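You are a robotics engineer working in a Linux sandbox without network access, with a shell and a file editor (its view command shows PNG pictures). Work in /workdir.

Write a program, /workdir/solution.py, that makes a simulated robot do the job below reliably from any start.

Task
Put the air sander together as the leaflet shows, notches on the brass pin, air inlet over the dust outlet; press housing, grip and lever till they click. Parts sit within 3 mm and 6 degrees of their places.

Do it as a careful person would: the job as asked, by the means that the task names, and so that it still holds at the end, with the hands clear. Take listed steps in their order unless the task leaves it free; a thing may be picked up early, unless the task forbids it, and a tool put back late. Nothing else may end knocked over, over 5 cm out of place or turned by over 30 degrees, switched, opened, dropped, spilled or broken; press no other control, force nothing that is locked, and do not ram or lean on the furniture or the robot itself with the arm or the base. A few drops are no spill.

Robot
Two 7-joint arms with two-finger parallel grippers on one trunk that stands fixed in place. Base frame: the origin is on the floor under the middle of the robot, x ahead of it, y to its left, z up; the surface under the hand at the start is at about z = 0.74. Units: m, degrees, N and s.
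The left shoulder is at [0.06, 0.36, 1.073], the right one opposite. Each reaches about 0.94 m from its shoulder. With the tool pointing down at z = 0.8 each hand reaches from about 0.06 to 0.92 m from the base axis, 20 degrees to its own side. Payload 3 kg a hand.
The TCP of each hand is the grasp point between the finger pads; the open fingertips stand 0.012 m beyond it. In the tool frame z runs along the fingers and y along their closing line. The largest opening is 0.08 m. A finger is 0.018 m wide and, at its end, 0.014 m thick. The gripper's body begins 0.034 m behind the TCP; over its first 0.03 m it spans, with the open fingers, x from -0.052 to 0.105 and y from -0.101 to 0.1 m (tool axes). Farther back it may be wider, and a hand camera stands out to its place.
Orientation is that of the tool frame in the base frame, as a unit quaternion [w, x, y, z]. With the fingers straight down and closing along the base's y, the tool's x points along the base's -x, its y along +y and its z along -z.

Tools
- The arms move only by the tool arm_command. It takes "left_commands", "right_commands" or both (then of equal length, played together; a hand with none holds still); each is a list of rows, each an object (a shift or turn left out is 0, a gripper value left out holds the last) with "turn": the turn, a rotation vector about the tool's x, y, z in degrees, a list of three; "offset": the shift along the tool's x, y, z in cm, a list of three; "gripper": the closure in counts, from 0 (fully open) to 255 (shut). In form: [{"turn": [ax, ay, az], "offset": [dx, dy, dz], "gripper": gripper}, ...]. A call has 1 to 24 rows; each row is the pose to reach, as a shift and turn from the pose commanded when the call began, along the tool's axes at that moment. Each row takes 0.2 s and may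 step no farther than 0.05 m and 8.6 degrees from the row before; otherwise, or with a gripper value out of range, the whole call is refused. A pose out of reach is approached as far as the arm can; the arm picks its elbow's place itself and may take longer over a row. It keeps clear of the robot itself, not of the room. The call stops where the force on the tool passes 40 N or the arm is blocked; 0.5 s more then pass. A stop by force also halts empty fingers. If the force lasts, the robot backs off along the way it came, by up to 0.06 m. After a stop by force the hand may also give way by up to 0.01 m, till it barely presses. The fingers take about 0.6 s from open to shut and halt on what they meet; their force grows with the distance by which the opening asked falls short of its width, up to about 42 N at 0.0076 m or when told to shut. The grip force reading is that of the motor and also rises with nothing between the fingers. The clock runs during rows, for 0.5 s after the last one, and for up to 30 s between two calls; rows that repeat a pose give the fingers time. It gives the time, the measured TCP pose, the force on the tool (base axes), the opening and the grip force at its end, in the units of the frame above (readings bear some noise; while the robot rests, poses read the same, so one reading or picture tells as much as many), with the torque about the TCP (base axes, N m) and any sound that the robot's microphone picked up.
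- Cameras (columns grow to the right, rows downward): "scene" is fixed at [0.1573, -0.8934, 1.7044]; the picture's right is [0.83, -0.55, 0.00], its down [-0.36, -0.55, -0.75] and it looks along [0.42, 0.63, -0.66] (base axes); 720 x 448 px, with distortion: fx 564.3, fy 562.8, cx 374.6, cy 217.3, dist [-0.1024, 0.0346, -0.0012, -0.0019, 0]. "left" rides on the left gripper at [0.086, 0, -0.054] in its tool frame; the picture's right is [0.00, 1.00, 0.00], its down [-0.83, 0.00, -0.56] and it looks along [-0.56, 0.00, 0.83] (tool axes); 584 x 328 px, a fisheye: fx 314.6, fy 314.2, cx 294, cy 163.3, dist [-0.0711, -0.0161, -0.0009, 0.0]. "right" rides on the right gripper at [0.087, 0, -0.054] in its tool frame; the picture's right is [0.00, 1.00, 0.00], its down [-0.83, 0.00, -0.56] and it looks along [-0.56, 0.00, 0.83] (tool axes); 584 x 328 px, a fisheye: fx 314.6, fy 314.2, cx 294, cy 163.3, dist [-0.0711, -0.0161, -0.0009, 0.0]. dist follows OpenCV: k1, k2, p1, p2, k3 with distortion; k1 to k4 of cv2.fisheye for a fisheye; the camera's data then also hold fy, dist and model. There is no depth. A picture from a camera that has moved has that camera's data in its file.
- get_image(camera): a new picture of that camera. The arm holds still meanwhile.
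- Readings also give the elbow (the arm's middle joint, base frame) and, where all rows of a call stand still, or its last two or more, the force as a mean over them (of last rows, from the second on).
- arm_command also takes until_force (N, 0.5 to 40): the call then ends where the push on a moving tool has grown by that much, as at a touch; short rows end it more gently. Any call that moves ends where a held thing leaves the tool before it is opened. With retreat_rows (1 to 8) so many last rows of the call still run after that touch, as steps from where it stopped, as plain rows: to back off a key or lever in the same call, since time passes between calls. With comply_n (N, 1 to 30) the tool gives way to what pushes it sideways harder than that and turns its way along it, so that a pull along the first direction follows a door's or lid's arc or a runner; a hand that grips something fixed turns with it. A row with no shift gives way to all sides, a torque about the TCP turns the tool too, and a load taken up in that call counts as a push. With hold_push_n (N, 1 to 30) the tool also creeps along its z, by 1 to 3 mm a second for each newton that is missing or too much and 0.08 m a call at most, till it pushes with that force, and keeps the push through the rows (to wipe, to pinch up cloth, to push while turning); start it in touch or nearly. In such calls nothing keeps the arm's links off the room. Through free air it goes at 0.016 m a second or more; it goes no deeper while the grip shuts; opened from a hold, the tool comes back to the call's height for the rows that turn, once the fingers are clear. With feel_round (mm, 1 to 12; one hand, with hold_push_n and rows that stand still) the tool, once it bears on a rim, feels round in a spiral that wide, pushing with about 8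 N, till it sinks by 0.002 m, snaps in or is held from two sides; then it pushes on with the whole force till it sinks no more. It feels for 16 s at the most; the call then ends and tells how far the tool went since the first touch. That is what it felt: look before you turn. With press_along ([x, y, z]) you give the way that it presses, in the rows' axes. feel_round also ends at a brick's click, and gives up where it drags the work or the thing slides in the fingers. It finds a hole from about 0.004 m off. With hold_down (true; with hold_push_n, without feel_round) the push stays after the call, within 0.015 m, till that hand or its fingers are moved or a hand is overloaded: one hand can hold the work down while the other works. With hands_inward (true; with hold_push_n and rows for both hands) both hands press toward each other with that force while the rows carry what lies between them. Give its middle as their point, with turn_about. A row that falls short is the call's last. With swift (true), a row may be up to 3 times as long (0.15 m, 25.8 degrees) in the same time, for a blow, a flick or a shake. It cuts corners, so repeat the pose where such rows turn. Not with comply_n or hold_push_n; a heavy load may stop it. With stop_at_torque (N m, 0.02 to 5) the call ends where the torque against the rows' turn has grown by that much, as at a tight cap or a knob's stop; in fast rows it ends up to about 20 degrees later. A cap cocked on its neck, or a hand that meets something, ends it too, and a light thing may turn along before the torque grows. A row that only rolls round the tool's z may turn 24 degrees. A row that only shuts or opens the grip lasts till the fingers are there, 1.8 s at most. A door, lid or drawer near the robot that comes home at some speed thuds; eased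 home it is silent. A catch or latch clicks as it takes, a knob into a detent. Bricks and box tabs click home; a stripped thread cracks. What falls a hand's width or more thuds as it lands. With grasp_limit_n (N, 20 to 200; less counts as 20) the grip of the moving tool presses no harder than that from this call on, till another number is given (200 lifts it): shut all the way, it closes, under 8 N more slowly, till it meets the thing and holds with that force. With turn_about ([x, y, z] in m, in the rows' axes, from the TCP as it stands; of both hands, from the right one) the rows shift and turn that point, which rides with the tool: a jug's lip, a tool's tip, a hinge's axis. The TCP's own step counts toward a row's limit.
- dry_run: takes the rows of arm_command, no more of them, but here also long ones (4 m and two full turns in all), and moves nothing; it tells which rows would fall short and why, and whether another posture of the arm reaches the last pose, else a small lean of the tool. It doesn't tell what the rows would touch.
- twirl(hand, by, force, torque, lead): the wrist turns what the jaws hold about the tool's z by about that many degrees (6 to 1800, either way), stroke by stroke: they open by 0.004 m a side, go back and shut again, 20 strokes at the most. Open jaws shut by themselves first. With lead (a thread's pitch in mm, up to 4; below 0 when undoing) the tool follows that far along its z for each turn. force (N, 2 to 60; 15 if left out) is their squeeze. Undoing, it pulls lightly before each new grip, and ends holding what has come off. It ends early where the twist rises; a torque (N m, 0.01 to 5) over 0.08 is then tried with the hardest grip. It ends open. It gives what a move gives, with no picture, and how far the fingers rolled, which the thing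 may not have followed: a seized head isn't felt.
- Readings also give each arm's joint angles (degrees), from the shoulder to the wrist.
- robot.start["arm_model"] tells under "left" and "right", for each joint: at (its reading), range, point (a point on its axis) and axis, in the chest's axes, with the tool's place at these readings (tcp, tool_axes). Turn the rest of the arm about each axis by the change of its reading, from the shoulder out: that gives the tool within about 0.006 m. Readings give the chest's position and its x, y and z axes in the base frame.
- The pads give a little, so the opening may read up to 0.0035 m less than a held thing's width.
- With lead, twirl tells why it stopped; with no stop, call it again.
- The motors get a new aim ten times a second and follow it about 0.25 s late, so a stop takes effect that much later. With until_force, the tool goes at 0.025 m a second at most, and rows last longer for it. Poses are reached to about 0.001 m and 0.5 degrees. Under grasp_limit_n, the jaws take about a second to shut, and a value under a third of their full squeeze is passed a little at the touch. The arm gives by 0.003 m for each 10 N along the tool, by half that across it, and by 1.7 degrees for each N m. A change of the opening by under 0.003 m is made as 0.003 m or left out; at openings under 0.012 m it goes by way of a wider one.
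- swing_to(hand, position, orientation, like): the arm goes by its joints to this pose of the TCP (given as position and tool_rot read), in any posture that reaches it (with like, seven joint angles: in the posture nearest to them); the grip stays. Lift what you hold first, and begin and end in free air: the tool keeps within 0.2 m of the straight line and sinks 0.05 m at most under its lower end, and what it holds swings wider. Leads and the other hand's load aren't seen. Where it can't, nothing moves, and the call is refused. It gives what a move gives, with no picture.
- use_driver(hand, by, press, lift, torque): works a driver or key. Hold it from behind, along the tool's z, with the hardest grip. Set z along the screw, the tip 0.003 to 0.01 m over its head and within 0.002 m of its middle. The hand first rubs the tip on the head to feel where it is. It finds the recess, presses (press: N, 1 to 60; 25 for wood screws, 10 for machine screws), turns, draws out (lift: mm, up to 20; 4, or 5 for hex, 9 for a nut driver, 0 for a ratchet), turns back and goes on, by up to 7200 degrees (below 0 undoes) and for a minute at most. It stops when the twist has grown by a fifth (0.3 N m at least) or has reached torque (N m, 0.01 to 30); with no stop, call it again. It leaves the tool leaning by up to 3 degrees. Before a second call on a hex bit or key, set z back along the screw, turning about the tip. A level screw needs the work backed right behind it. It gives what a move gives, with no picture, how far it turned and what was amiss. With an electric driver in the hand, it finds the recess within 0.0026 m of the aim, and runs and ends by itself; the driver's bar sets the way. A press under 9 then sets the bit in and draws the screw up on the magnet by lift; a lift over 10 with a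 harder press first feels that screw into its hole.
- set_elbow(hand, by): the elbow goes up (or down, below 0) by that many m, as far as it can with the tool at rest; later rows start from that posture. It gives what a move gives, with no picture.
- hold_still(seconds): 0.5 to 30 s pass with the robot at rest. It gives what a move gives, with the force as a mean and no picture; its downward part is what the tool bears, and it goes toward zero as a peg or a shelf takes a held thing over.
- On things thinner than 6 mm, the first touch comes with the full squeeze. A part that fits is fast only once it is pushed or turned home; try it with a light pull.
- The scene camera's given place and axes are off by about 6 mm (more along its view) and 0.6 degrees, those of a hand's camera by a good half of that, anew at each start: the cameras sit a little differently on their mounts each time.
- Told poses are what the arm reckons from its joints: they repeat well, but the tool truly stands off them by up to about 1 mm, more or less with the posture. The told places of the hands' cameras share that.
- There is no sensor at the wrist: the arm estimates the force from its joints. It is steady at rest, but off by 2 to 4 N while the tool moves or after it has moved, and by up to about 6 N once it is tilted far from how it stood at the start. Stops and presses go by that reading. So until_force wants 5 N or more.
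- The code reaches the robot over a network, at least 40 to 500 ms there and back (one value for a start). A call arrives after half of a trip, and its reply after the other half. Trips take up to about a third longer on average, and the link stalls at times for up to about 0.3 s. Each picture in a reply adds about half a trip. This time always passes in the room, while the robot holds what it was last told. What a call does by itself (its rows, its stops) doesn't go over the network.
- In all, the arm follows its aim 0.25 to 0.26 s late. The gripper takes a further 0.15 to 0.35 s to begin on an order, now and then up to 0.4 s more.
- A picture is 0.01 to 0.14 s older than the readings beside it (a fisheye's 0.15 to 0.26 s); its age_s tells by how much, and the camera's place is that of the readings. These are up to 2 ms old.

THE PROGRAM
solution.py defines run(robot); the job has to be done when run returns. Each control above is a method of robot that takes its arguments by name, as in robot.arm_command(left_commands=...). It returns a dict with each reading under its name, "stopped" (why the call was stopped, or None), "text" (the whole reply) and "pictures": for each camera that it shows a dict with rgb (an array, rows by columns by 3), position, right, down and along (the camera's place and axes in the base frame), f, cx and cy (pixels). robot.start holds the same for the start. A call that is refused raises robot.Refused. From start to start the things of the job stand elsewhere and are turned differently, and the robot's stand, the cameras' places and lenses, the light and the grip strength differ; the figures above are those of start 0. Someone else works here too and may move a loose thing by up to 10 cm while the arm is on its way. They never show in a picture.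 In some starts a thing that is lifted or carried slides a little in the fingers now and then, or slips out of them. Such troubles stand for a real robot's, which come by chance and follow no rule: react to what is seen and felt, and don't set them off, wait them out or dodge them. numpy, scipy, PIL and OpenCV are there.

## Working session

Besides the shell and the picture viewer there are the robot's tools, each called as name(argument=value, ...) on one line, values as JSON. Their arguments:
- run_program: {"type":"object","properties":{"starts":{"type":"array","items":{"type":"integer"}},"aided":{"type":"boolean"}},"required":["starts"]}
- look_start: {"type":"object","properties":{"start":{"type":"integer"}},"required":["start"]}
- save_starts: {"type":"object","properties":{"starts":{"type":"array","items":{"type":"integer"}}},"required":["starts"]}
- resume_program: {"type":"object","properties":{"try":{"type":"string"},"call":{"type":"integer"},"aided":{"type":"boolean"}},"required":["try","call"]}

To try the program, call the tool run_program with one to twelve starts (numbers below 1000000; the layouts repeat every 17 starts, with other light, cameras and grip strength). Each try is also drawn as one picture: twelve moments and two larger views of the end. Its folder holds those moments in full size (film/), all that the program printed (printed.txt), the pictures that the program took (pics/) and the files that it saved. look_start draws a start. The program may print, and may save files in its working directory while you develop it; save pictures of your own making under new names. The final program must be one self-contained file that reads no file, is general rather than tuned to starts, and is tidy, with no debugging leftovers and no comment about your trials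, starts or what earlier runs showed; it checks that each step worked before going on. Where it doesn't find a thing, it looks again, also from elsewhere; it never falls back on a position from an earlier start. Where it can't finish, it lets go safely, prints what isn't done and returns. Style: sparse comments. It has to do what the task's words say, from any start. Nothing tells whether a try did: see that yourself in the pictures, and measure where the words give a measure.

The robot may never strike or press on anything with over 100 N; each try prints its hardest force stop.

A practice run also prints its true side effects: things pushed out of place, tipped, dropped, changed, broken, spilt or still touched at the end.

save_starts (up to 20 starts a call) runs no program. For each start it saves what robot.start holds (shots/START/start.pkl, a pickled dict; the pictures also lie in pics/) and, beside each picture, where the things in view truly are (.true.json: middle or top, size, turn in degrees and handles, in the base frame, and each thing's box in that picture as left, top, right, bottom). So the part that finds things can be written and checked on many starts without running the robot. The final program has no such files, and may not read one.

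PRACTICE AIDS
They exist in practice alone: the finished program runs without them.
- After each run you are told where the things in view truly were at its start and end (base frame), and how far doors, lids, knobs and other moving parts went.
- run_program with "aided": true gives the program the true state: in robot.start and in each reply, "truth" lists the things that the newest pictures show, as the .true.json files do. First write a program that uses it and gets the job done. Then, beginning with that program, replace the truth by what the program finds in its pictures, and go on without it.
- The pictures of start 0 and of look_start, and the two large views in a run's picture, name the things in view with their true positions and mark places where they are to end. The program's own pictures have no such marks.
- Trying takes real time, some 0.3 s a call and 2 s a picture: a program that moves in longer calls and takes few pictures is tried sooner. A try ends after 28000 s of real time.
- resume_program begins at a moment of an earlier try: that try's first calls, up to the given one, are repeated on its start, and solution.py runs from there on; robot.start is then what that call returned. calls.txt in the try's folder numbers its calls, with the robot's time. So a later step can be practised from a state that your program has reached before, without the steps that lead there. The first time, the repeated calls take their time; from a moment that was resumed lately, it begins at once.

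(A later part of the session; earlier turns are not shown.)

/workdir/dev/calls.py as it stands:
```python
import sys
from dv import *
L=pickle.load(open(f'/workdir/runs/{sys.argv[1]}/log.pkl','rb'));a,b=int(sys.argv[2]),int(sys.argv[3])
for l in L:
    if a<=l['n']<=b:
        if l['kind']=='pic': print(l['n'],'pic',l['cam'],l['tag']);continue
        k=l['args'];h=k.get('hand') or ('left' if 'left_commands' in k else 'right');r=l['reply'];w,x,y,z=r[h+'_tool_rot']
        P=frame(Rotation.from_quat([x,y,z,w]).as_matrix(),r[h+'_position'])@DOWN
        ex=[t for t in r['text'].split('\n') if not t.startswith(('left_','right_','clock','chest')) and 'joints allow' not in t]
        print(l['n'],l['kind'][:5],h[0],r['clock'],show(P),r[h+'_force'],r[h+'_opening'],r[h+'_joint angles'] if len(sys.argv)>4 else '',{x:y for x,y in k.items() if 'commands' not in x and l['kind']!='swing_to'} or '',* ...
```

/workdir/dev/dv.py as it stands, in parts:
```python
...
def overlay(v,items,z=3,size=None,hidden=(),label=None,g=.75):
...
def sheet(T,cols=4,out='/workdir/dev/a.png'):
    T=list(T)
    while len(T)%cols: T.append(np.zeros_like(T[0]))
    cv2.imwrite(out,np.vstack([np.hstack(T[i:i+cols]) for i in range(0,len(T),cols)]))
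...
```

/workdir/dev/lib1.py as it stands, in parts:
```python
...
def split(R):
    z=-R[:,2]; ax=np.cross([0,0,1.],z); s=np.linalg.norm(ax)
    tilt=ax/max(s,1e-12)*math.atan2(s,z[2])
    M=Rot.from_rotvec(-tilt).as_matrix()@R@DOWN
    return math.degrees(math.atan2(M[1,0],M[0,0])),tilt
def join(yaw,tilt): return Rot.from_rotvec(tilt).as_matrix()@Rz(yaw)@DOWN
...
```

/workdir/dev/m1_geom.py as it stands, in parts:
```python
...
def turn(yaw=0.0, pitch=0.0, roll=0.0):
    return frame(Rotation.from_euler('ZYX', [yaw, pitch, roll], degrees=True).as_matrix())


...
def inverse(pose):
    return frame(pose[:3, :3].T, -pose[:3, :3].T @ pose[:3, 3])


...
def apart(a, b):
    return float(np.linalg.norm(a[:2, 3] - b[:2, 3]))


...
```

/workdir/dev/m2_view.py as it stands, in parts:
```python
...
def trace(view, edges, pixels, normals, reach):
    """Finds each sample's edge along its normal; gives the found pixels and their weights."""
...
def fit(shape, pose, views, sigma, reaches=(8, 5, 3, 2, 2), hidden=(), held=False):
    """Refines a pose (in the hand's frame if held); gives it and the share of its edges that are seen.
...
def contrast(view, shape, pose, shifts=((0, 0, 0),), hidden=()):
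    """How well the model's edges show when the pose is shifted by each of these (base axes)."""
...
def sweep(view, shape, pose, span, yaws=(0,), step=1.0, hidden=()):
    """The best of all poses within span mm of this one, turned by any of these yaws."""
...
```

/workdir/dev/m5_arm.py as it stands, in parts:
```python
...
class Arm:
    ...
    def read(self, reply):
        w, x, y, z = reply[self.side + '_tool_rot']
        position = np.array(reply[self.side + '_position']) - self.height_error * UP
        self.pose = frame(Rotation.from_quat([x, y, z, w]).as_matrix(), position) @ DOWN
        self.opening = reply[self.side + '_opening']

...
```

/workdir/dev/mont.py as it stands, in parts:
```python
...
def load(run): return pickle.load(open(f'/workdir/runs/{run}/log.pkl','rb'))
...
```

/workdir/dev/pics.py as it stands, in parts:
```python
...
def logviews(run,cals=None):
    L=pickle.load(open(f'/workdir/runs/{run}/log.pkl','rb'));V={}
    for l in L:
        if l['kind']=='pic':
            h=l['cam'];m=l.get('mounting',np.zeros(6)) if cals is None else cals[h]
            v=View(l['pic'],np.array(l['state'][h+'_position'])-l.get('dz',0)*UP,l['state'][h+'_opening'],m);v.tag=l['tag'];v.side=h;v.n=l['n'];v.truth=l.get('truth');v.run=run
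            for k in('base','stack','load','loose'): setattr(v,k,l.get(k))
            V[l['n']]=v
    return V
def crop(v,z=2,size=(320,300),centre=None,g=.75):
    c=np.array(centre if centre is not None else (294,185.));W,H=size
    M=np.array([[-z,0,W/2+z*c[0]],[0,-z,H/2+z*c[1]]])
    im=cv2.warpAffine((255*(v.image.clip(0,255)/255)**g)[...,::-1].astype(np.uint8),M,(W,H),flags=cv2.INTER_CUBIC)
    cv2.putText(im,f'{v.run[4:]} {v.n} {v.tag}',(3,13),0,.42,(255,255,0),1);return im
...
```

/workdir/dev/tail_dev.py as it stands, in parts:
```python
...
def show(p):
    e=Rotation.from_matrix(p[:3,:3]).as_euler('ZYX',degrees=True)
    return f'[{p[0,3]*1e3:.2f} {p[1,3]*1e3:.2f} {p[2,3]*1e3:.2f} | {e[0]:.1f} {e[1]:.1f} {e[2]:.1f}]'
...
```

```bash
cd /workdir/dev; python3 calls.py 015_start3 236 246 | cut -c1-125; python3 calls.py 015_start3 459 468 | cut -c1-125; python3 calls.py 015_start3 104 116 | cut -c1-125;python3 calls.py 015_start1 174 183 | cut -c1-125; python3 calls.py 015_start1 496 508 | cut -c1-125; grep -n "lambda" ../runs/015_start3/trace.txt | head -3;  grep -c "left the tool" ../runs/015*/trace.txt | tr '\n' ' ' | sed 's/..\/runs\/015_//g;s/\/trace.txt//g'; for s in 2 4 6 7 8 9 10 11 12 13; do grep "fit <lambda>" ../runs/015_start$s/trace.txt | awk '!/d \[-?0.[0-4][0-9] -?0.[0-4][0-9] -?0.[0-4][0-9]/' | sed "s/^/$s /"; done
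```

```text
236 arm_c l 347.7 [606.80 285.90 781.50 | -53.9 0.1 0.1] [0.2, 2.7, -0.1] 0.0681  
237 arm_c l 349.6 [606.90 285.70 776.20 | -53.9 0.1 0.1] [-1.6, 0.5, -0.1] 0.0681  
238 arm_c l 352.1 [606.80 285.60 755.70 | -53.9 0.1 0.1] [0.3, 2.3, 0.1] 0.0681  {'until_force': 7.0}
239 arm_c l 354.2 [606.80 285.60 755.90 | -53.9 0.1 0.1] [0.3, 2.1, 0.2] 0.0469  
240 pic left assemble/pick
241 arm_c l 356.3 [606.70 285.60 795.30 | -53.9 0.1 0.1] [0.0, 0.5, -1.3] 0.0469  
242 pic left assemble/pick
243 arm_c l 357.6 [606.40 285.90 835.80 | -53.9 -0.1 0.1] [-1.0, 1.8, -1.0] 0.0469  
244 arm_c l 359.1 [606.20 285.50 940.40 | -53.9 0.1 0.1] [-0.9, 2.3, -0.4] 0.0469  
245 swing l 360.4 [572.70 221.90 942.80 | -52.2 -0.1 0.4] [-1.8, 0.4, 0.7] 0.0   heard: thud stopped (left hand): the held th
246 pic left work/recover
459 arm_c r 676.7 [741.90 -211.60 797.40 | 90.6 0.1 -4.1] [-1.3, -0.8, 1.9] 0.0297  
460 arm_c r 679.2 [742.80 -211.90 777.40 | 90.6 0.1 -4.1] [0.7, -0.4, 3.9] 0.0297  {'until_force': 7.0}
461 arm_c r 680.6 [743.20 -211.90 777.60 | 90.6 0.1 -4.1] [1.4, 1.3, 3.7] 0.0018  
462 pic right assemble/pick
463 arm_c r 682.7 [740.00 -211.60 816.40 | 90.6 0.1 -4.1] [-0.4, -1.7, -0.1] 0.0018  
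464 pic right assemble/pick
465 arm_c r 684.0 [737.10 -211.80 857.00 | 90.6 0.1 -4.1] [-1.4, -0.1, 1.5] 0.0018  
466 arm_c r 685.5 [737.40 -211.40 940.00 | 90.6 0.1 -4.1] [-0.6, -1.8, 1.5] 0.0018  
467 swing r 687.1 [657.30 -113.30 940.10 | 80.5 -0.3 -3.0] [-2.1, -0.3, 2.0] 0.0   heard: thud stopped (right hand): the held
468 pic right work/recover
104 arm_c l 144.8 [565.10 249.50 776.00 | -25.0 0.2 0.1] [-1.1, 1.5, -0.5] 0.0681  
105 arm_c l 146.7 [565.20 250.00 775.60 | -25.0 0.2 0.1] [-0.5, 0.9, -0.8] 0.0681  
106 arm_c l 149.3 [564.70 250.20 755.30 | -25.0 0.2 0.1] [-1.0, 1.7, -0.4] 0.0681  {'until_force': 7.0}
107 arm_c l 151.5 [564.70 250.30 755.30 | -25.0 0.2 0.1] [-0.9, 1.7, -0.2] 0.0469  
108 pic left assemble/pick
109 arm_c l 153.6 [565.00 250.30 795.30 | -25.0 0.2 0.1] [-0.1, 1.3, -1.4] 0.0469  
110 pic left assemble/pick
111 arm_c l 154.9 [565.10 250.00 835.80 | -25.0 -0.1 0.1] [0.9, 1.6, -2.1] 0.0469  
112 arm_c l 156.4 [564.80 250.00 940.40 | -25.0 -0.1 0.1] [-1.0, 2.0, -1.1] 0.0469  
113 swing l 158.5 [497.60 106.70 939.30 | -49.2 0.2 -0.1] [-0.9, 1.8, -0.8] 0.0469  
114 arm_c l 160.5 [497.80 105.50 897.30 | -49.2 0.2 -0.1] [-0.8, 1.6, -0.7] 0.0469  
115 pic left insert/aim_point
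116 arm_c l 161.8 [498.40 105.20 861.90 | -49.2 0.2 -0.1] [-0.4, 0.9, -0.1] 0.0469  
174 pic left assemble/pick
175 arm_c l 269.0 [482.30 285.10 804.00 | -128.0 0.0 0.0] [-0.4, 0.3, -2.1] 0.0473  
176 pic left assemble/pick
177 arm_c l 270.5 [482.10 284.90 844.40 | -128.0 0.1 -0.1] [0.2, 0.7, -1.6] 0.0473  
178 arm_c l 272.0 [482.20 285.30 939.70 | -128.0 0.0 0.0] [1.1, 0.1, -1.7] 0.0473  
179 swing l 273.9 [441.20 176.20 939.70 | -105.2 -0.1 0.2] [0.7, 0.0, -2.1] 0.047  
180 swing l 275.8 [404.00 76.70 939.80 | -84.3 0.2 0.1] [0.1, -0.1, -1.8] 0.047  
181 arm_c l 277.1 [403.70 77.20 894.80 | -84.4 0.3 0.2] [0.2, 0.1, -1.8] 0.047  
182 pic left insert/aim_point
183 arm_c l 278.6 [403.30 79.70 862.80 | -85.9 -3.0 0.1] [0.5, 0.4, -0.4] 0.047  
496 arm_c l 770.5 [609.80 336.60 774.60 | -40.0 0.2 -0.1] [1.6, 0.0, -0.9] 0.0799  
497 arm_c l 773.0 [610.10 336.50 755.00 | -40.0 0.2 -0.1] [0.9, 0.3, -0.9] 0.0799  {'until_force': 7.0}
498 arm_c l 774.3 [610.00 336.50 754.90 | -40.0 0.2 -0.1] [0.7, 0.2, -1.1] 0.0529   stopped in row 2 (left hand): the held th
499 pic left assemble/pick
500 arm_c l 776.6 [609.90 336.40 794.80 | -40.0 0.3 -0.1] [0.8, 0.0, -1.7] 0.0529  
501 pic left assemble/pick
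502 arm_c l 778.1 [610.20 336.60 835.10 | -39.9 0.3 0.0] [-0.2, 0.4, -0.5] 0.0529  
503 arm_c l 779.6 [610.10 336.70 940.20 | -39.9 0.3 -0.1] [0.7, 0.7, -0.8] 0.0529  
504 swing l 781.0 [543.20 251.50 939.80 | -56.2 0.1 0.1] [0.9, 0.1, -1.3] 0.0529  
505 swing l 782.5 [470.60 159.90 940.10 | -73.9 0.1 0.1] [0.5, 0.7, -1.4] 0.0529  
506 swing l 784.0 [403.90 75.50 939.50 | -90.2 0.2 0.1] [0.1, 0.9, -0.8] 0.0529  
507 arm_c l 785.1 [403.80 76.10 904.40 | -90.2 0.2 0.1] [0.5, 1.3, -0.6] 0.0529  
508 pic left insert/aim_point
37: 110       fit <lambda> view110 d [0.07 0.02 -0.04 | 0.0 0.0 0.0] 0.97
41: 115        fit <lambda> view115 d [0.10 0.00 -0.08 | -0.0 -0.1 0.0] 0.88
90: 242       fit <lambda> view242 d [0.09 0.01 -0.07 | 0.0 0.0 -0.0] 0.94
start1:1 start10:0 start11:0 start12:0 start13:0 start2:0 start3:2 start4:0 start6:0 start7:0 start8:0 start9:0 9  118        fit <lambda> view118 d [0.51 0.05 -0.14 | -1.4 -0.0 -0.0] 0.94
11  543        fit <lambda> view543 d [-1.47 0.08 0.21 | -0.0 -0.6 -0.0] 1.00
11  630        fit <lambda> view630 d [-3.56 0.02 1.40 | 0.0 -1.3 0.0] 0.99
```

```bash
cd /workdir/dev; python3 - <<'EOF'
from pics import *
V=logviews('015_start3');print([(n,v.tag.split('/')[-1]) for n,v in V.items() if 100<n<125 or 236<n<250 or 350<n<366 or 460<n<472])
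vs=[v for n,v in V.items() if 105<n<123 or 238<n<247 or 353<n<361 or 466<n<469]
sheet([crop(v,1.2,(400,394),(294,164)) for v in vs[:12]],4)
EOF
```

```text
Traceback (most recent call last):
  File "<stdin>", line 2, in <module>
  File "/workdir/dev/pics.py", line 8, in logviews
    v=View(l['pic'],np.array(l['state'][h+'_position'])-l.get('dz',0)*UP,l['state'][h+'_opening'],m);v.tag=l['tag'];v.side=h;v.n=l['n'];v.truth=l.get('truth');v.run=run
                             ~~~~~~~~~~^^^^^^^^^^^^^^^
KeyError: 'scene_position'
```

View /workdir/dev/a.png

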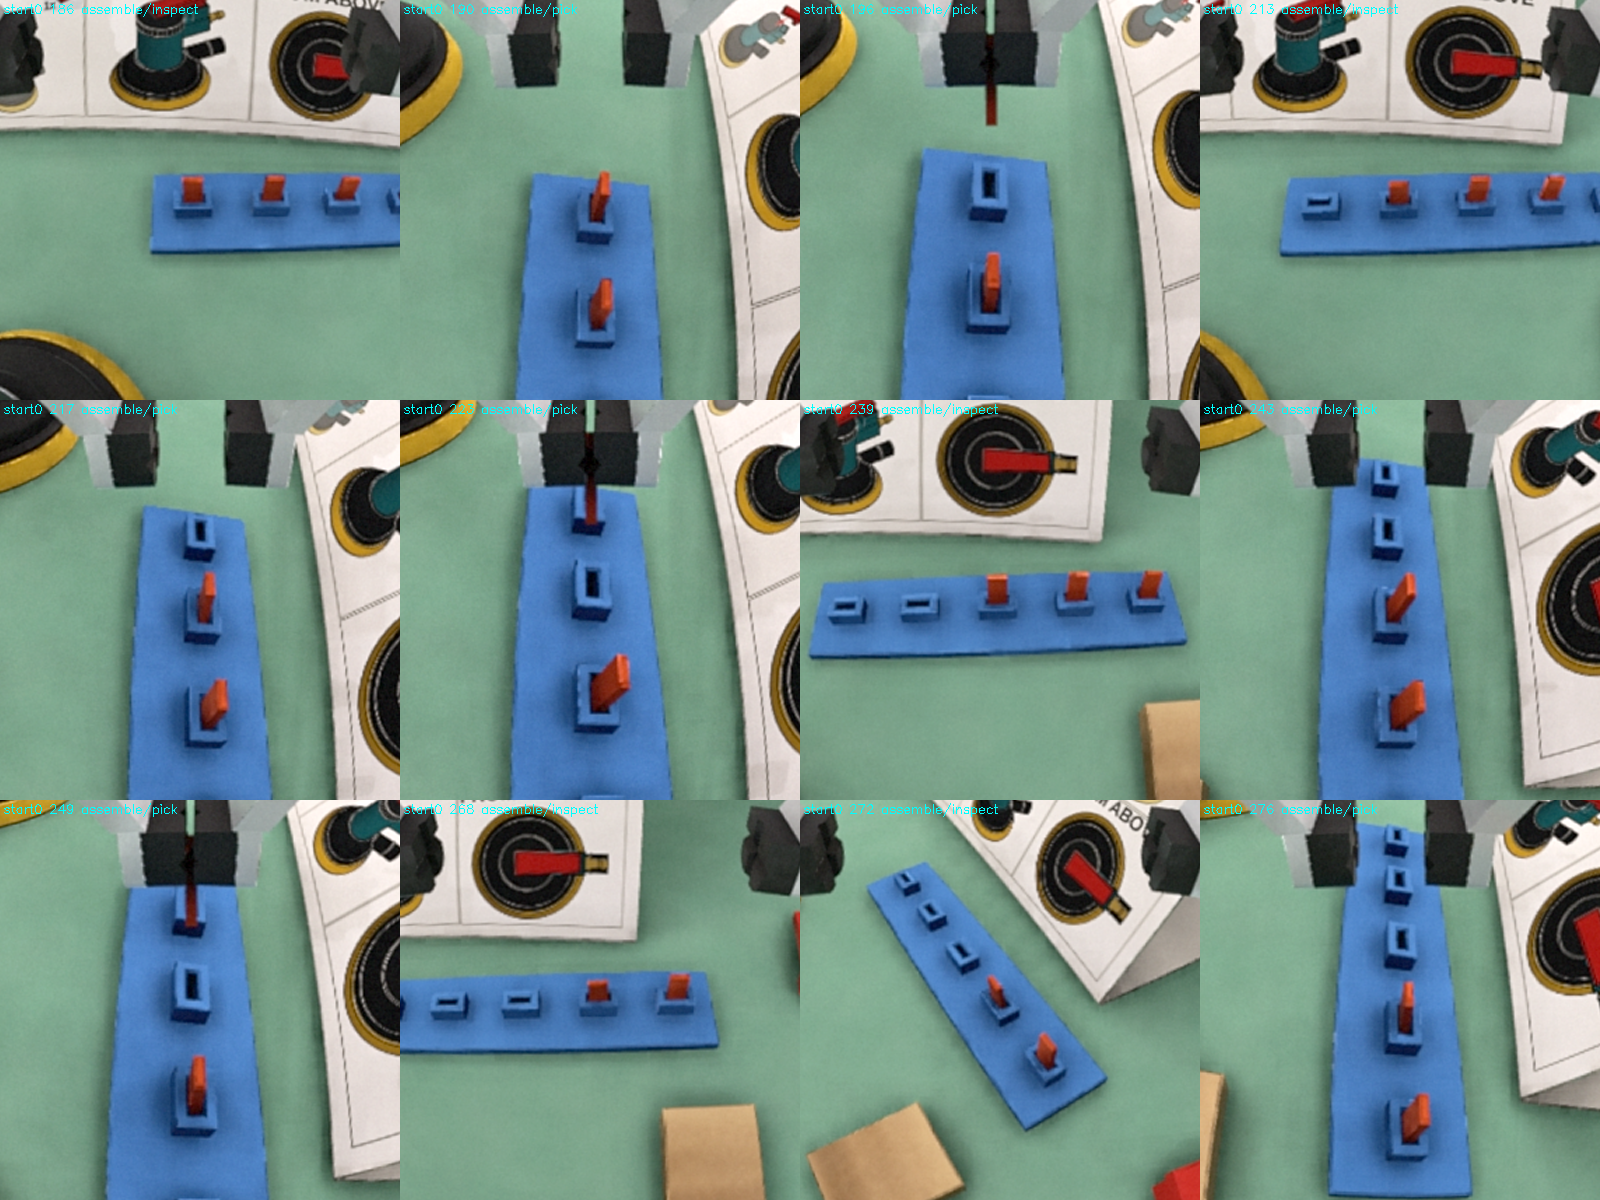

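```bash
cd /workdir/dev; sed -i "s/if l\['kind'\]=='pic':/if l['kind']=='pic' and l['cam']!='scene':/" pics.py; python3 pics.py 1.5 5 015_start3:108,110,115,120,122,129,131,240,246,468; sed -n 30,46p ../runs/015_start3/trace.txt | cut -c1-120; python3 calls.py 015_start3 117 124 | cut -c1-125
```

```text
  90   = inspect  -> plate[564.32 251.04 740.00 | -25.5 0.0 0.0]
  90   = best_grip  -> Grip(left [0.00 0.00 15.50 | 0.0 0.0 0.0] 0)
  90   > pick plate[564.32 251.04 740.00 | -25.5 0.0 0.0] Grip(left [0.00 0.00 15.50 | 0.0 0.0 0.0] 0)
 101       settle plate -> ([565.19 250.13 740.00 | -24.8 0.0 0.0] 0.96)
 106    = lower 2.50 -> -0.11
 108      fit plate_edges view108 d [0.33 -0.12 -0.00 | 0.0 0.0 0.0] 0.77
 110    > check_hold left view110
 110       fit <lambda> view110 d [0.07 0.02 -0.04 | 0.0 0.0 0.0] 0.97
 110   > insert left lower end plate 0
 110    > aim_point left lower end plate 0
 115     > check_hold left view115
 115        fit <lambda> view115 d [0.10 0.00 -0.08 | -0.0 -0.1 0.0] 0.88
 115     > locate_base view115 (arr)
 115        fit base_edges view115 d [1.19 0.08 0.00 | 0.1 0.0 0.0] 0.99
 115     = locate_base  -> True
 115    = aim_point  -> [498.82 104.47 780.00 | -49.1 0.0 0.0]
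 121       ! stopped in row 14 (left hand): the force on the tool changed by as much as was asked; the commanded pose no
117 arm_c l 163.7 [498.40 104.90 854.90 | -49.2 0.2 -0.1] [0.6, 0.8, 0.0] 0.0469  
118 arm_c l 165.5 [498.10 105.70 854.00 | -49.2 0.2 -0.1] [0.4, 0.3, -1.1] 0.0469  
119 arm_c l 167.4 [498.00 105.30 854.50 | -49.2 0.2 -0.1] [0.0, 1.6, -1.9] 0.0469  
120 pic left assemble/insert
121 arm_c l 171.2 [498.90 105.00 840.20 | -49.2 0.2 -0.1] [-1.3, 1.4, -0.1] 0.0465  {'until_force': 13} stopped in row 14 (le
122 pic left assemble/insert
123 arm_c l 173.3 [498.10 105.80 856.20 | -49.2 0.3 -0.1] [0.5, 1.5, -1.2] 0.0465  
124 arm_c l 175.2 [498.60 105.30 854.50 | -49.2 0.6 0.2] [-1.2, 0.8, -0.7] 0.0465  
```

View /workdir/dev/a.png

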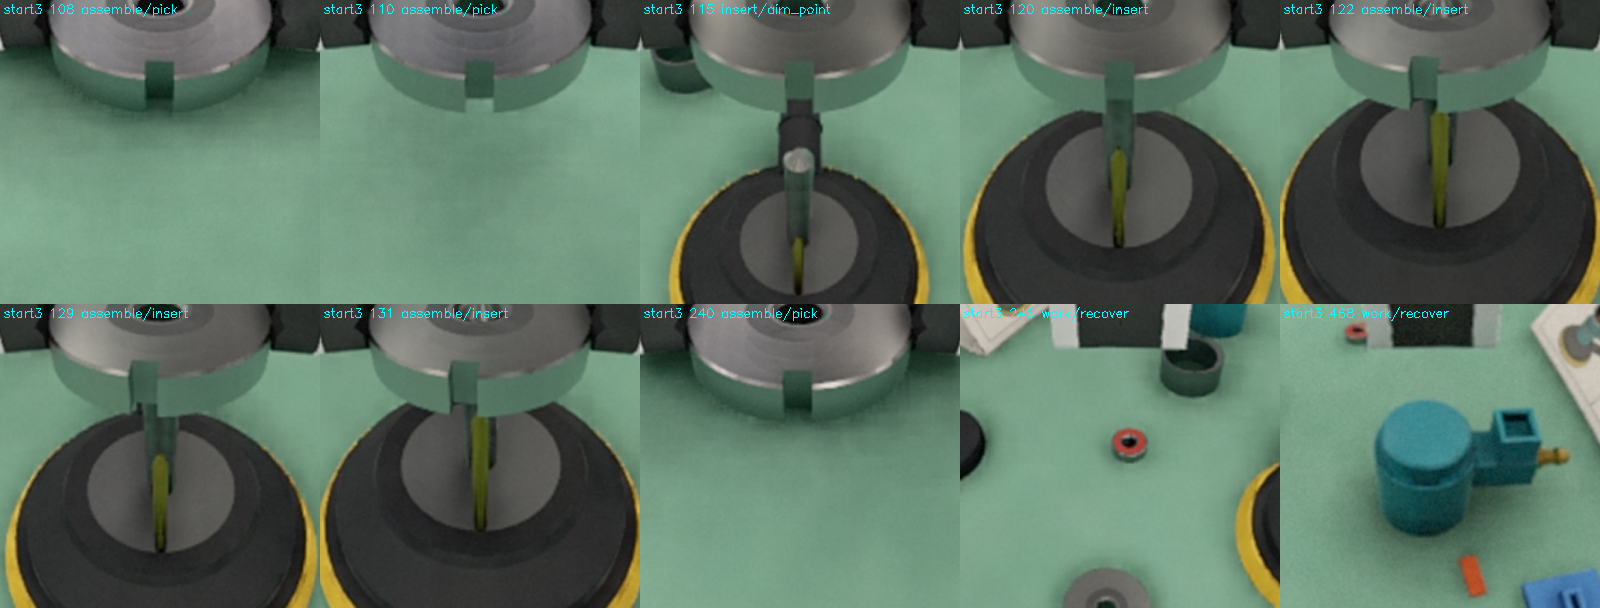

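```bash
cd /workdir/dev; for s in 4 6 7 8 11 13; do grep -B1 "X pick" ../runs/015_start$s/trace.txt | grep settle | head -3 | cut -c1-100 | sed "s/^/$s /"; done; python3 - <<'EOF'
from pics import *
import re
T=[]
for s in (4,6,7,8,11,13):
    L=open(f'/workdir/runs/015_start{s}/trace.txt').read().split('\n');V=logviews(f'015_start{s}')
    ns=[int(l.split()[0]) for l in L if 'X pick' in l]
    for n in (ns[:2] if s!=13 else [ns[0],ns[-1]]):
        T.append(crop(V[n],2.0 if n<400 else 1,(266,330),(294,175)))
sheet(T,6)
EOF
```

```text
4  261       settle vane -> ([621.58 -60.04 746.30 | 59.8 0.0 0.0] 0.72)
4  307       settle vane -> ([640.14 -30.94 746.30 | 59.8 0.0 0.0] 0.55)
4  315       settle vane -> ([640.42 -30.98 746.30 | 59.9 0.0 0.0] 0.59)
6  304       settle vane -> ([830.09 -173.62 746.30 | 91.3 0.0 0.0] 0.59)
6  312       settle vane -> ([829.21 -177.09 746.30 | 91.4 0.0 0.0] 0.59)
6  597       settle vane -> ([831.75 -77.92 746.30 | 91.2 0.0 0.0] 0.28)
7  135       settle rotor -> ([676.23 263.37 740.00 | 21.7 0.0 0.0] 0.08)
7  246       settle vane -> ([796.06 -198.93 746.30 | 98.2 0.0 0.0] 0.56)
7  318       settle vane -> ([812.87 -315.88 746.30 | 98.4 0.0 0.0] 0.54)
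8  211       settle vane -> ([681.81 -107.72 746.30 | 90.1 0.0 0.0] 0.47)
8  250       settle vane -> ([682.03 -147.77 746.30 | 90.9 0.0 0.0] 0.51)
8  319       settle vane -> ([682.42 -227.91 746.30 | 90.9 0.0 0.0] 0.53)
11  237       settle vane -> ([783.35 -49.78 746.30 | 106.8 0.0 0.0] 0.56)
13  207       settle vane -> ([702.32 -145.13 746.30 | 80.7 0.0 0.0] 0.54)
13  322       settle vane -> ([678.87 -264.84 746.30 | 80.7 0.0 0.0] 0.18)
13  457       settle housing -> ([426.70 -323.08 740.00 | 116.2 0.0 0.0] 0.04)
```

View /workdir/dev/a.png

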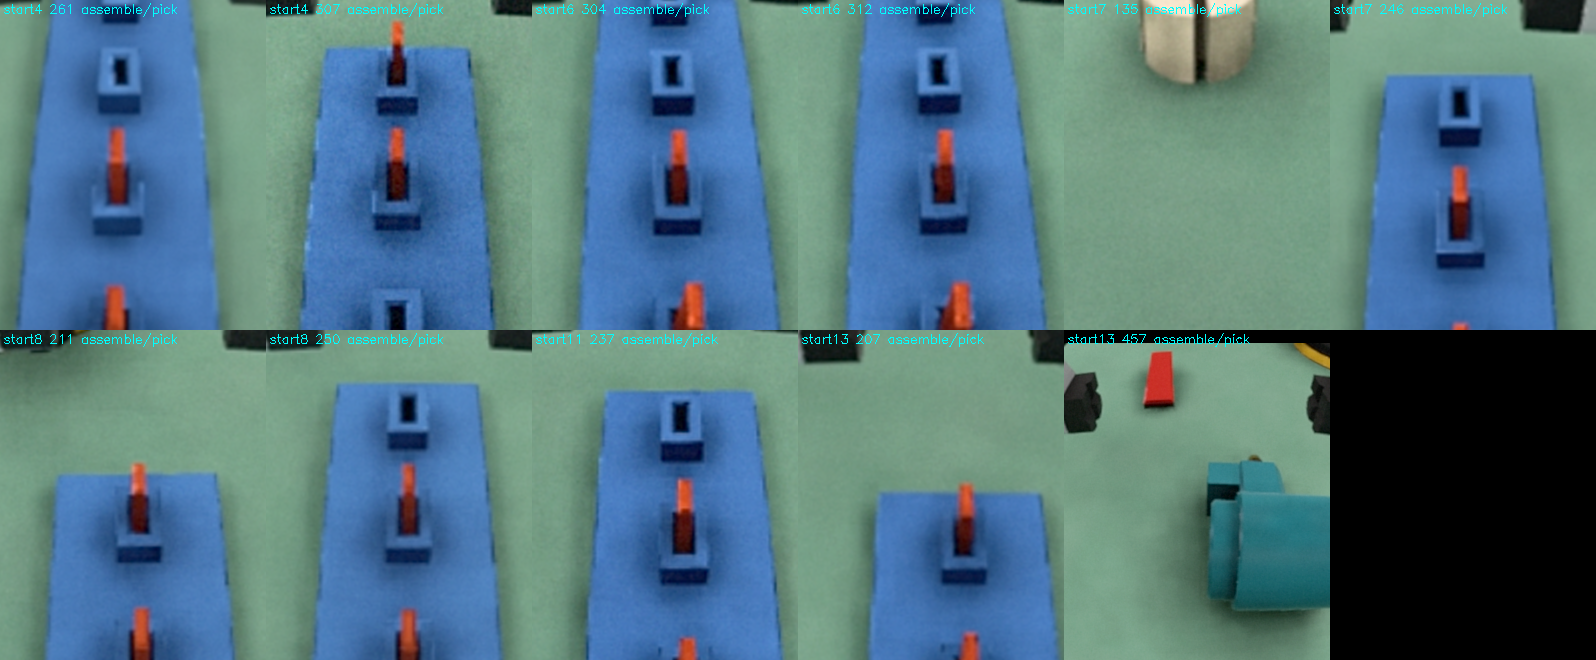

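```bash
cd /workdir/dev; python3 calls.py 015_start13 445 458 j | cut -c1-175; grep -n "^ 44[7-9]\|^ 45[0-7]" ../runs/015_start13/trace.txt | cut -c1-140; python3 - <<'EOF'
from pics import *
V=logviews('015_start13')
for n,v in V.items():
    for t in v.truth or []:
        if 'housing' in t['name'] and (n<30 or 380<n<460): print(n,t['centre'],t['yaw'],t['tilt'])
T=[crop(v,.9,(526,296),(294,164)) for n,v in V.items() if 448<n<460]
V=logviews('015_start1');T+=[crop(v,.9,(526,296),(294,164)) for n,v in V.items() if 545<n<556]
V=logviews('015_start11');T+=[crop(v,.9,(526,296),(294,164)) for n,v in V.items() if n==543]
V=logviews('015_start2');T+=[crop(v,.9,(526,296),(294,164)) for n,v in V.items() if n>520 and 'aim_point' in v.tag]
sheet(T[:6],3)
EOF
```

```text
445 arm_c r 644.2 [593.00 -28.80 841.00 | 69.2 1.4 -0.4] [-1.5, -1.0, 0.8] 0.0367 [31.4, 32.1, 0.6, 109.1, -2.3, 39.7, -35.4] 
446 arm_c r 646.3 [593.30 -28.60 888.60 | 68.9 1.6 -0.1] [-1.6, -1.8, -0.2] 0.0367 [31.1, 27.3, 1.0, 108.7, -2.2, 45.3, -35.3] 
447 pic right assemble/check_seat
448 arm_c r 647.9 [593.20 -28.30 940.40 | 68.8 1.6 -0.1] [-2.1, -2.5, 0.2] 0.0367 [30.8, 22.6, 1.4, 107.5, -2.1, 51.2, -35.4] 
449 swing r 649.6 [511.90 -129.70 940.50 | 45.2 0.8 -0.5] [-1.2, -1.2, -0.3] 0.0367 [29.5, 4.3, -2.3, 134.3, -0.8, 42.1, -17.4] 
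450 swing r 651.0 [437.20 -222.00 940.50 | 23.5 0.2 -0.5] [-1.6, -1.5, 0.0] 0.0367 [19.7, -12.4, 0.5, 154.3, -0.6, 38.2, -2.8] 
451 swing r 652.5 [356.30 -322.30 941.30 | -0.2 0.0 0.1] [-1.7, -0.8, -0.6] 0.0367 [7.3, -33.3, -0.1, 172.1, 0.0, 41.2, 7.5] 
452 arm_c r 654.1 [356.10 -322.70 915.70 | -0.2 0.1 -0.0] [-1.1, -1.8, 1.1] 0.0798 [7.2, -28.2, -0.1, 173.3, -0.1, 35.0, 7.4] 
453 pic right assemble/inspect
454 arm_c r 656.8 [356.10 -322.70 940.60 | -0.1 0.1 -0.0] [-1.7, -0.7, -0.6] 0.0798 [7.2, -33.2, -0.1, 172.0, -0.1, 41.3, 7.3] 
455 swing r 660.0 [429.50 -320.00 940.30 | 94.5 0.0 -0.2] [-2.0, -1.5, -0.1] 0.0798 [7.7, -17.8, -1.7, 159.8, -0.8, 37.8, -87.6] 
456 arm_c r 661.5 [429.90 -320.50 843.00 | 94.3 0.0 -0.2] [-0.9, -1.6, -0.9] 0.0798 [8.2, 0.3, -2.1, 161.3, 0.1, 18.2, -88.2] 
457 pic right assemble/pick
458 arm_c r 663.3 [429.80 -320.00 941.20 | 94.3 0.0 -0.2] [-1.9, -0.3, -1.8] 0.0798 [8.0, -17.9, -2.0, 159.7, -1.0, 38.0, -87.4] 
363: 447    > locate_base view447
364: 447       fit base_edges view447 d [-0.28 0.02 0.00 | -0.0 0.0 0.0] 1.00
365: 447    = locate_base  -> True
366: 447      fit bearing_edges view447 d [-0.15 0.02 0.66 | 0.0 0.0 0.0] 0.95
367: 447  > assemble housing
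368: 447   > inspect housing None
369: 453    > update view453
370: 453       settle housing -> ([430.11 -320.18 740.00 | 114.3 0.0 0.0] 0.88)
371: 453   = inspect  -> housing[430.11 -320.18 740.00 | 114.3 0.0 0.0]
372: 453   = best_grip  -> Grip(right [0.00 0.00 48.00 | -20.0 0.0 0.0] 0)
373: 453   > pick housing[430.11 -320.18 740.00 | 114.3 0.0 0.0] Grip(right [0.00 0.00 48.00 | -20.0 0.0 0.0] 0)
374: 457       settle housing -> ([426.70 -323.08 740.00 | 116.2 0.0 0.0] 0.04)
375: 457   X pick Trouble('the housing has moved')
376: 457  X assemble Trouble('the housing has moved')
377: 457  > recover 
378: 457  > assemble housing
379: 457   > inspect housing None
6 [0.419, -0.294, 0.774] 114.0 0
10 [0.419, -0.294, 0.774] 114.0 0
16 [0.419, -0.294, 0.774] 114.0 0
20 [0.419, -0.294, 0.774] 114.0 0
24 [0.419, -0.294, 0.774] 114.0 0
28 [0.419, -0.294, 0.774] 114.0 0
381 [0.419, -0.294, 0.774] 114.0 0
384 [0.419, -0.294, 0.774] 114.0 0
389 [0.419, -0.294, 0.774] 114.0 0
393 [0.419, -0.294, 0.774] 114.0 0
398 [0.419, -0.294, 0.774] 114.0 0
400 [0.419, -0.294, 0.774] 114.0 0
406 [0.419, -0.294, 0.774] 114.0 0
410 [0.419, -0.294, 0.774] 114.0 0
413 [0.419, -0.294, 0.774] 114.0 0
416 [0.419, -0.294, 0.774] 114.0 0
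421 [0.419, -0.294, 0.774] 114.0 0
425 [0.419, -0.294, 0.774] 114.0 0
430 [0.419, -0.294, 0.774] 114.0 0
432 [0.419, -0.294, 0.774] 114.0 0
438 [0.419, -0.294, 0.774] 114.0 0
441 [0.419, -0.294, 0.774] 114.0 0
443 [0.419, -0.294, 0.774] 114.0 0
447 [0.419, -0.294, 0.774] 114.0 0
453 [0.419, -0.294, 0.774] 114.0 0
457 [0.466, -0.312, 0.761] 92.0 90
```

View /workdir/dev/a.png

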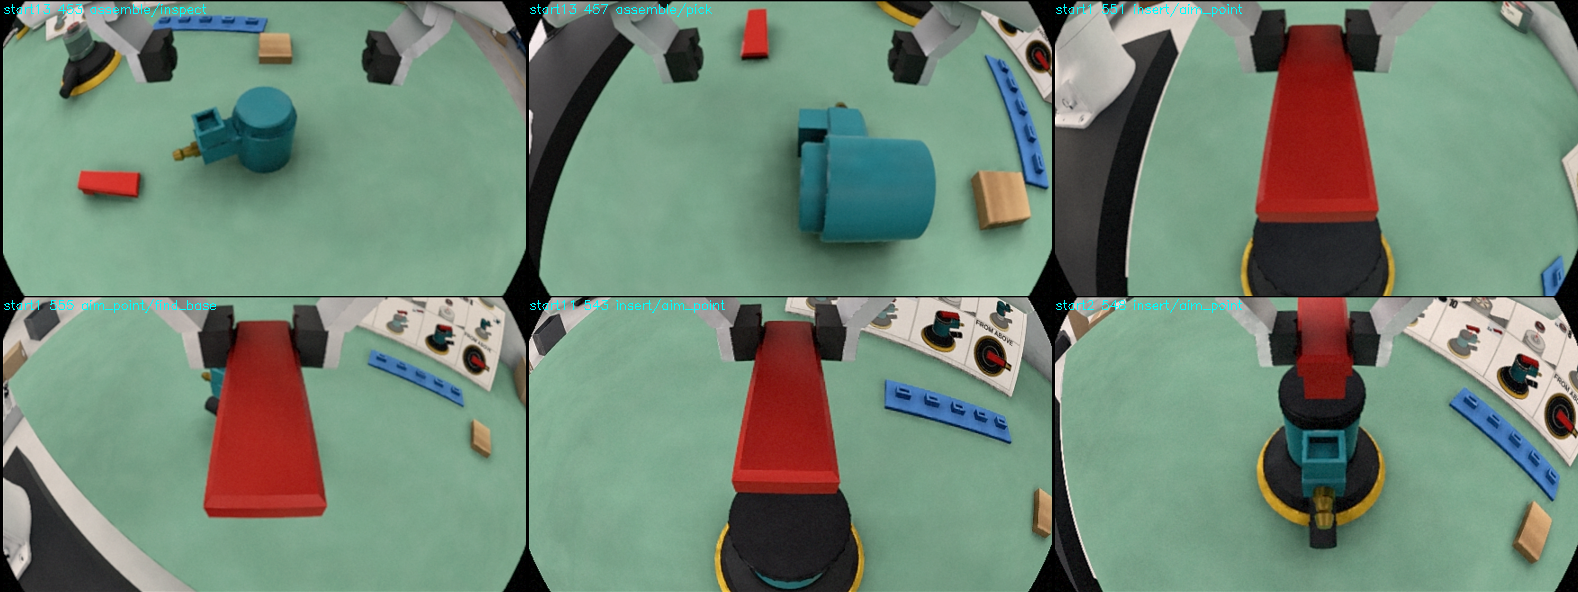

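```bash
cd /workdir/dev; cat > moves.py <<'EOF'
# lists the jumps of things' true places between pictures
import sys,pickle,numpy as np,glob
for run in sys.argv[1:]:
    L=pickle.load(open(f'{run}/log.pkl','rb'));seen={};out=[]
    for l in L:
        if l['kind']!='pic' or not l.get('truth'): continue
        for t in l['truth']:
            c=np.array(t['centre']);h=l['state'].get(l['cam']+'_position')
            if h is None or np.linalg.norm(c-h)<.06 or (c[2]>.78 and t['name']!='sander base'): continue
            k=seen.setdefault(t['name'],[]);d=[np.linalg.norm(c-x) for x in k]
            if not k or min(d)>.0055 or (t['tilt']>25 and min(d)>.001):
                if k and l['n']>30: out.append(f"{l['n']} {l['tag'].split('/')[-1]} {t['name']} {t['centre']} tilt {t['tilt']} d {min(d)*1e3:.0f}")
                k.append(c)
    print(run.split('/')[-1],'; '.join(out))
EOF
python3 moves.py ../runs/015_start{4,6,7,8,9,10,11,12,13} | cut -c1-700; python3 - <<'EOF'
from pics import *
T=[]
for s,ns in ((4,(261,307)),(6,(304,)),(7,(246,)),(8,(211,250)),(11,(237,)),(13,(207,))):
    V=logviews(f'015_start{s}')
    for n in ns:
        v=V[n];p=min([p for k,p in v.loose if k=='vane'],key=lambda p:apart(p,v.hand))
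        gs=[sweep(v,standing_vane_edges,p@turn(0,0,r),3) for r in (0,10,-10)];g=max(gs,key=lambda g:contrast(v,standing_vane_edges,g)[0])
        q,sh=fit(standing_vane_edges,g,[v],(3,3,0,4,0,1),(4,3,2));print(s,n,show(inverse(p)@g),show(inverse(p)@q),sh)
        T.append(overlay(v,[(standing_vane_edges,q)],5,(200,330)))
sheet(T,8)
EOF
```

```text
015_start4 
015_start6 233 inspect sander housing [0.612, -0.457, 0.774] tilt 0 d 344; 244 pick rotor vane [0.839, -0.073, 0.747] tilt 90 d 25; 281 pick rotor vane [0.84, -0.074, 0.747] tilt 90 d 1; 327 pick rotor vane [0.839, -0.074, 0.747] tilt 90 d 1
015_start7 135 pick slotted rotor [0.726, 0.248, 0.753] tilt 0 d 54
015_start8 
015_start9 316 pick rotor vane [0.689, -0.348, 0.759] tilt 8 d 6
015_start10 
015_start11 318 pick rotor vane [0.815, -0.165, 0.759] tilt 6 d 6; 353 pick vane stand [0.789, -0.092, 0.768] tilt 12 d 23; 359 aim_point vane stand [0.788, -0.1, 0.747] tilt 0 d 17; 555 inspect throttle lever [0.516, -0.24, 0.746] tilt 14 d 367
015_start12 245 pick rotor vane [0.756, -0.063, 0.759] tilt 8 d 6; 247 pick rotor vane [0.752, -0.183, 0.759] tilt 8 d 6
015_start13 457 pick sander housing [0.466, -0.312, 0.761] tilt 90 d 52
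4 261 [4.10 -1.09 0.00 | 0.0 0.0 10.0] [6.10 -1.39 -0.05 | -0.0 0.0 7.9] 0.717948717948718
4 307 [1.73 1.00 0.00 | 0.0 0.0 0.0] [0.79 1.09 0.00 | -0.0 0.0 0.1] 0.5510204081632653
6 304 [-0.05 -2.00 0.00 | 0.0 0.0 10.0] [-0.19 -2.14 -0.03 | -0.0 0.0 7.4] 0.5897435897435898
7 246 [-2.12 -0.71 0.00 | 0.0 0.0 10.0] [-2.83 -0.89 -0.03 | 0.1 -0.0 8.1] 0.5641025641025641
8 211 [-1.00 0.00 0.00 | 0.0 0.0 0.0] [-1.06 0.06 0.00 | 0.0 0.0 -0.2] 0.46938775510204084
8 250 [-1.02 -0.98 0.00 | 0.0 0.0 0.0] [-0.79 -0.92 0.00 | 0.0 0.0 -0.1] 0.5102040816326531
11 237 [-1.25 -0.67 0.00 | 0.0 0.0 10.0] [-1.85 -1.14 -0.08 | 0.0 -0.0 7.9] 0.5641025641025641
13 207 [-2.80 -1.47 0.00 | 0.0 0.0 10.0] [-4.04 -2.01 -0.09 | 0.0 -0.0 7.9] 0.5384615384615384
```

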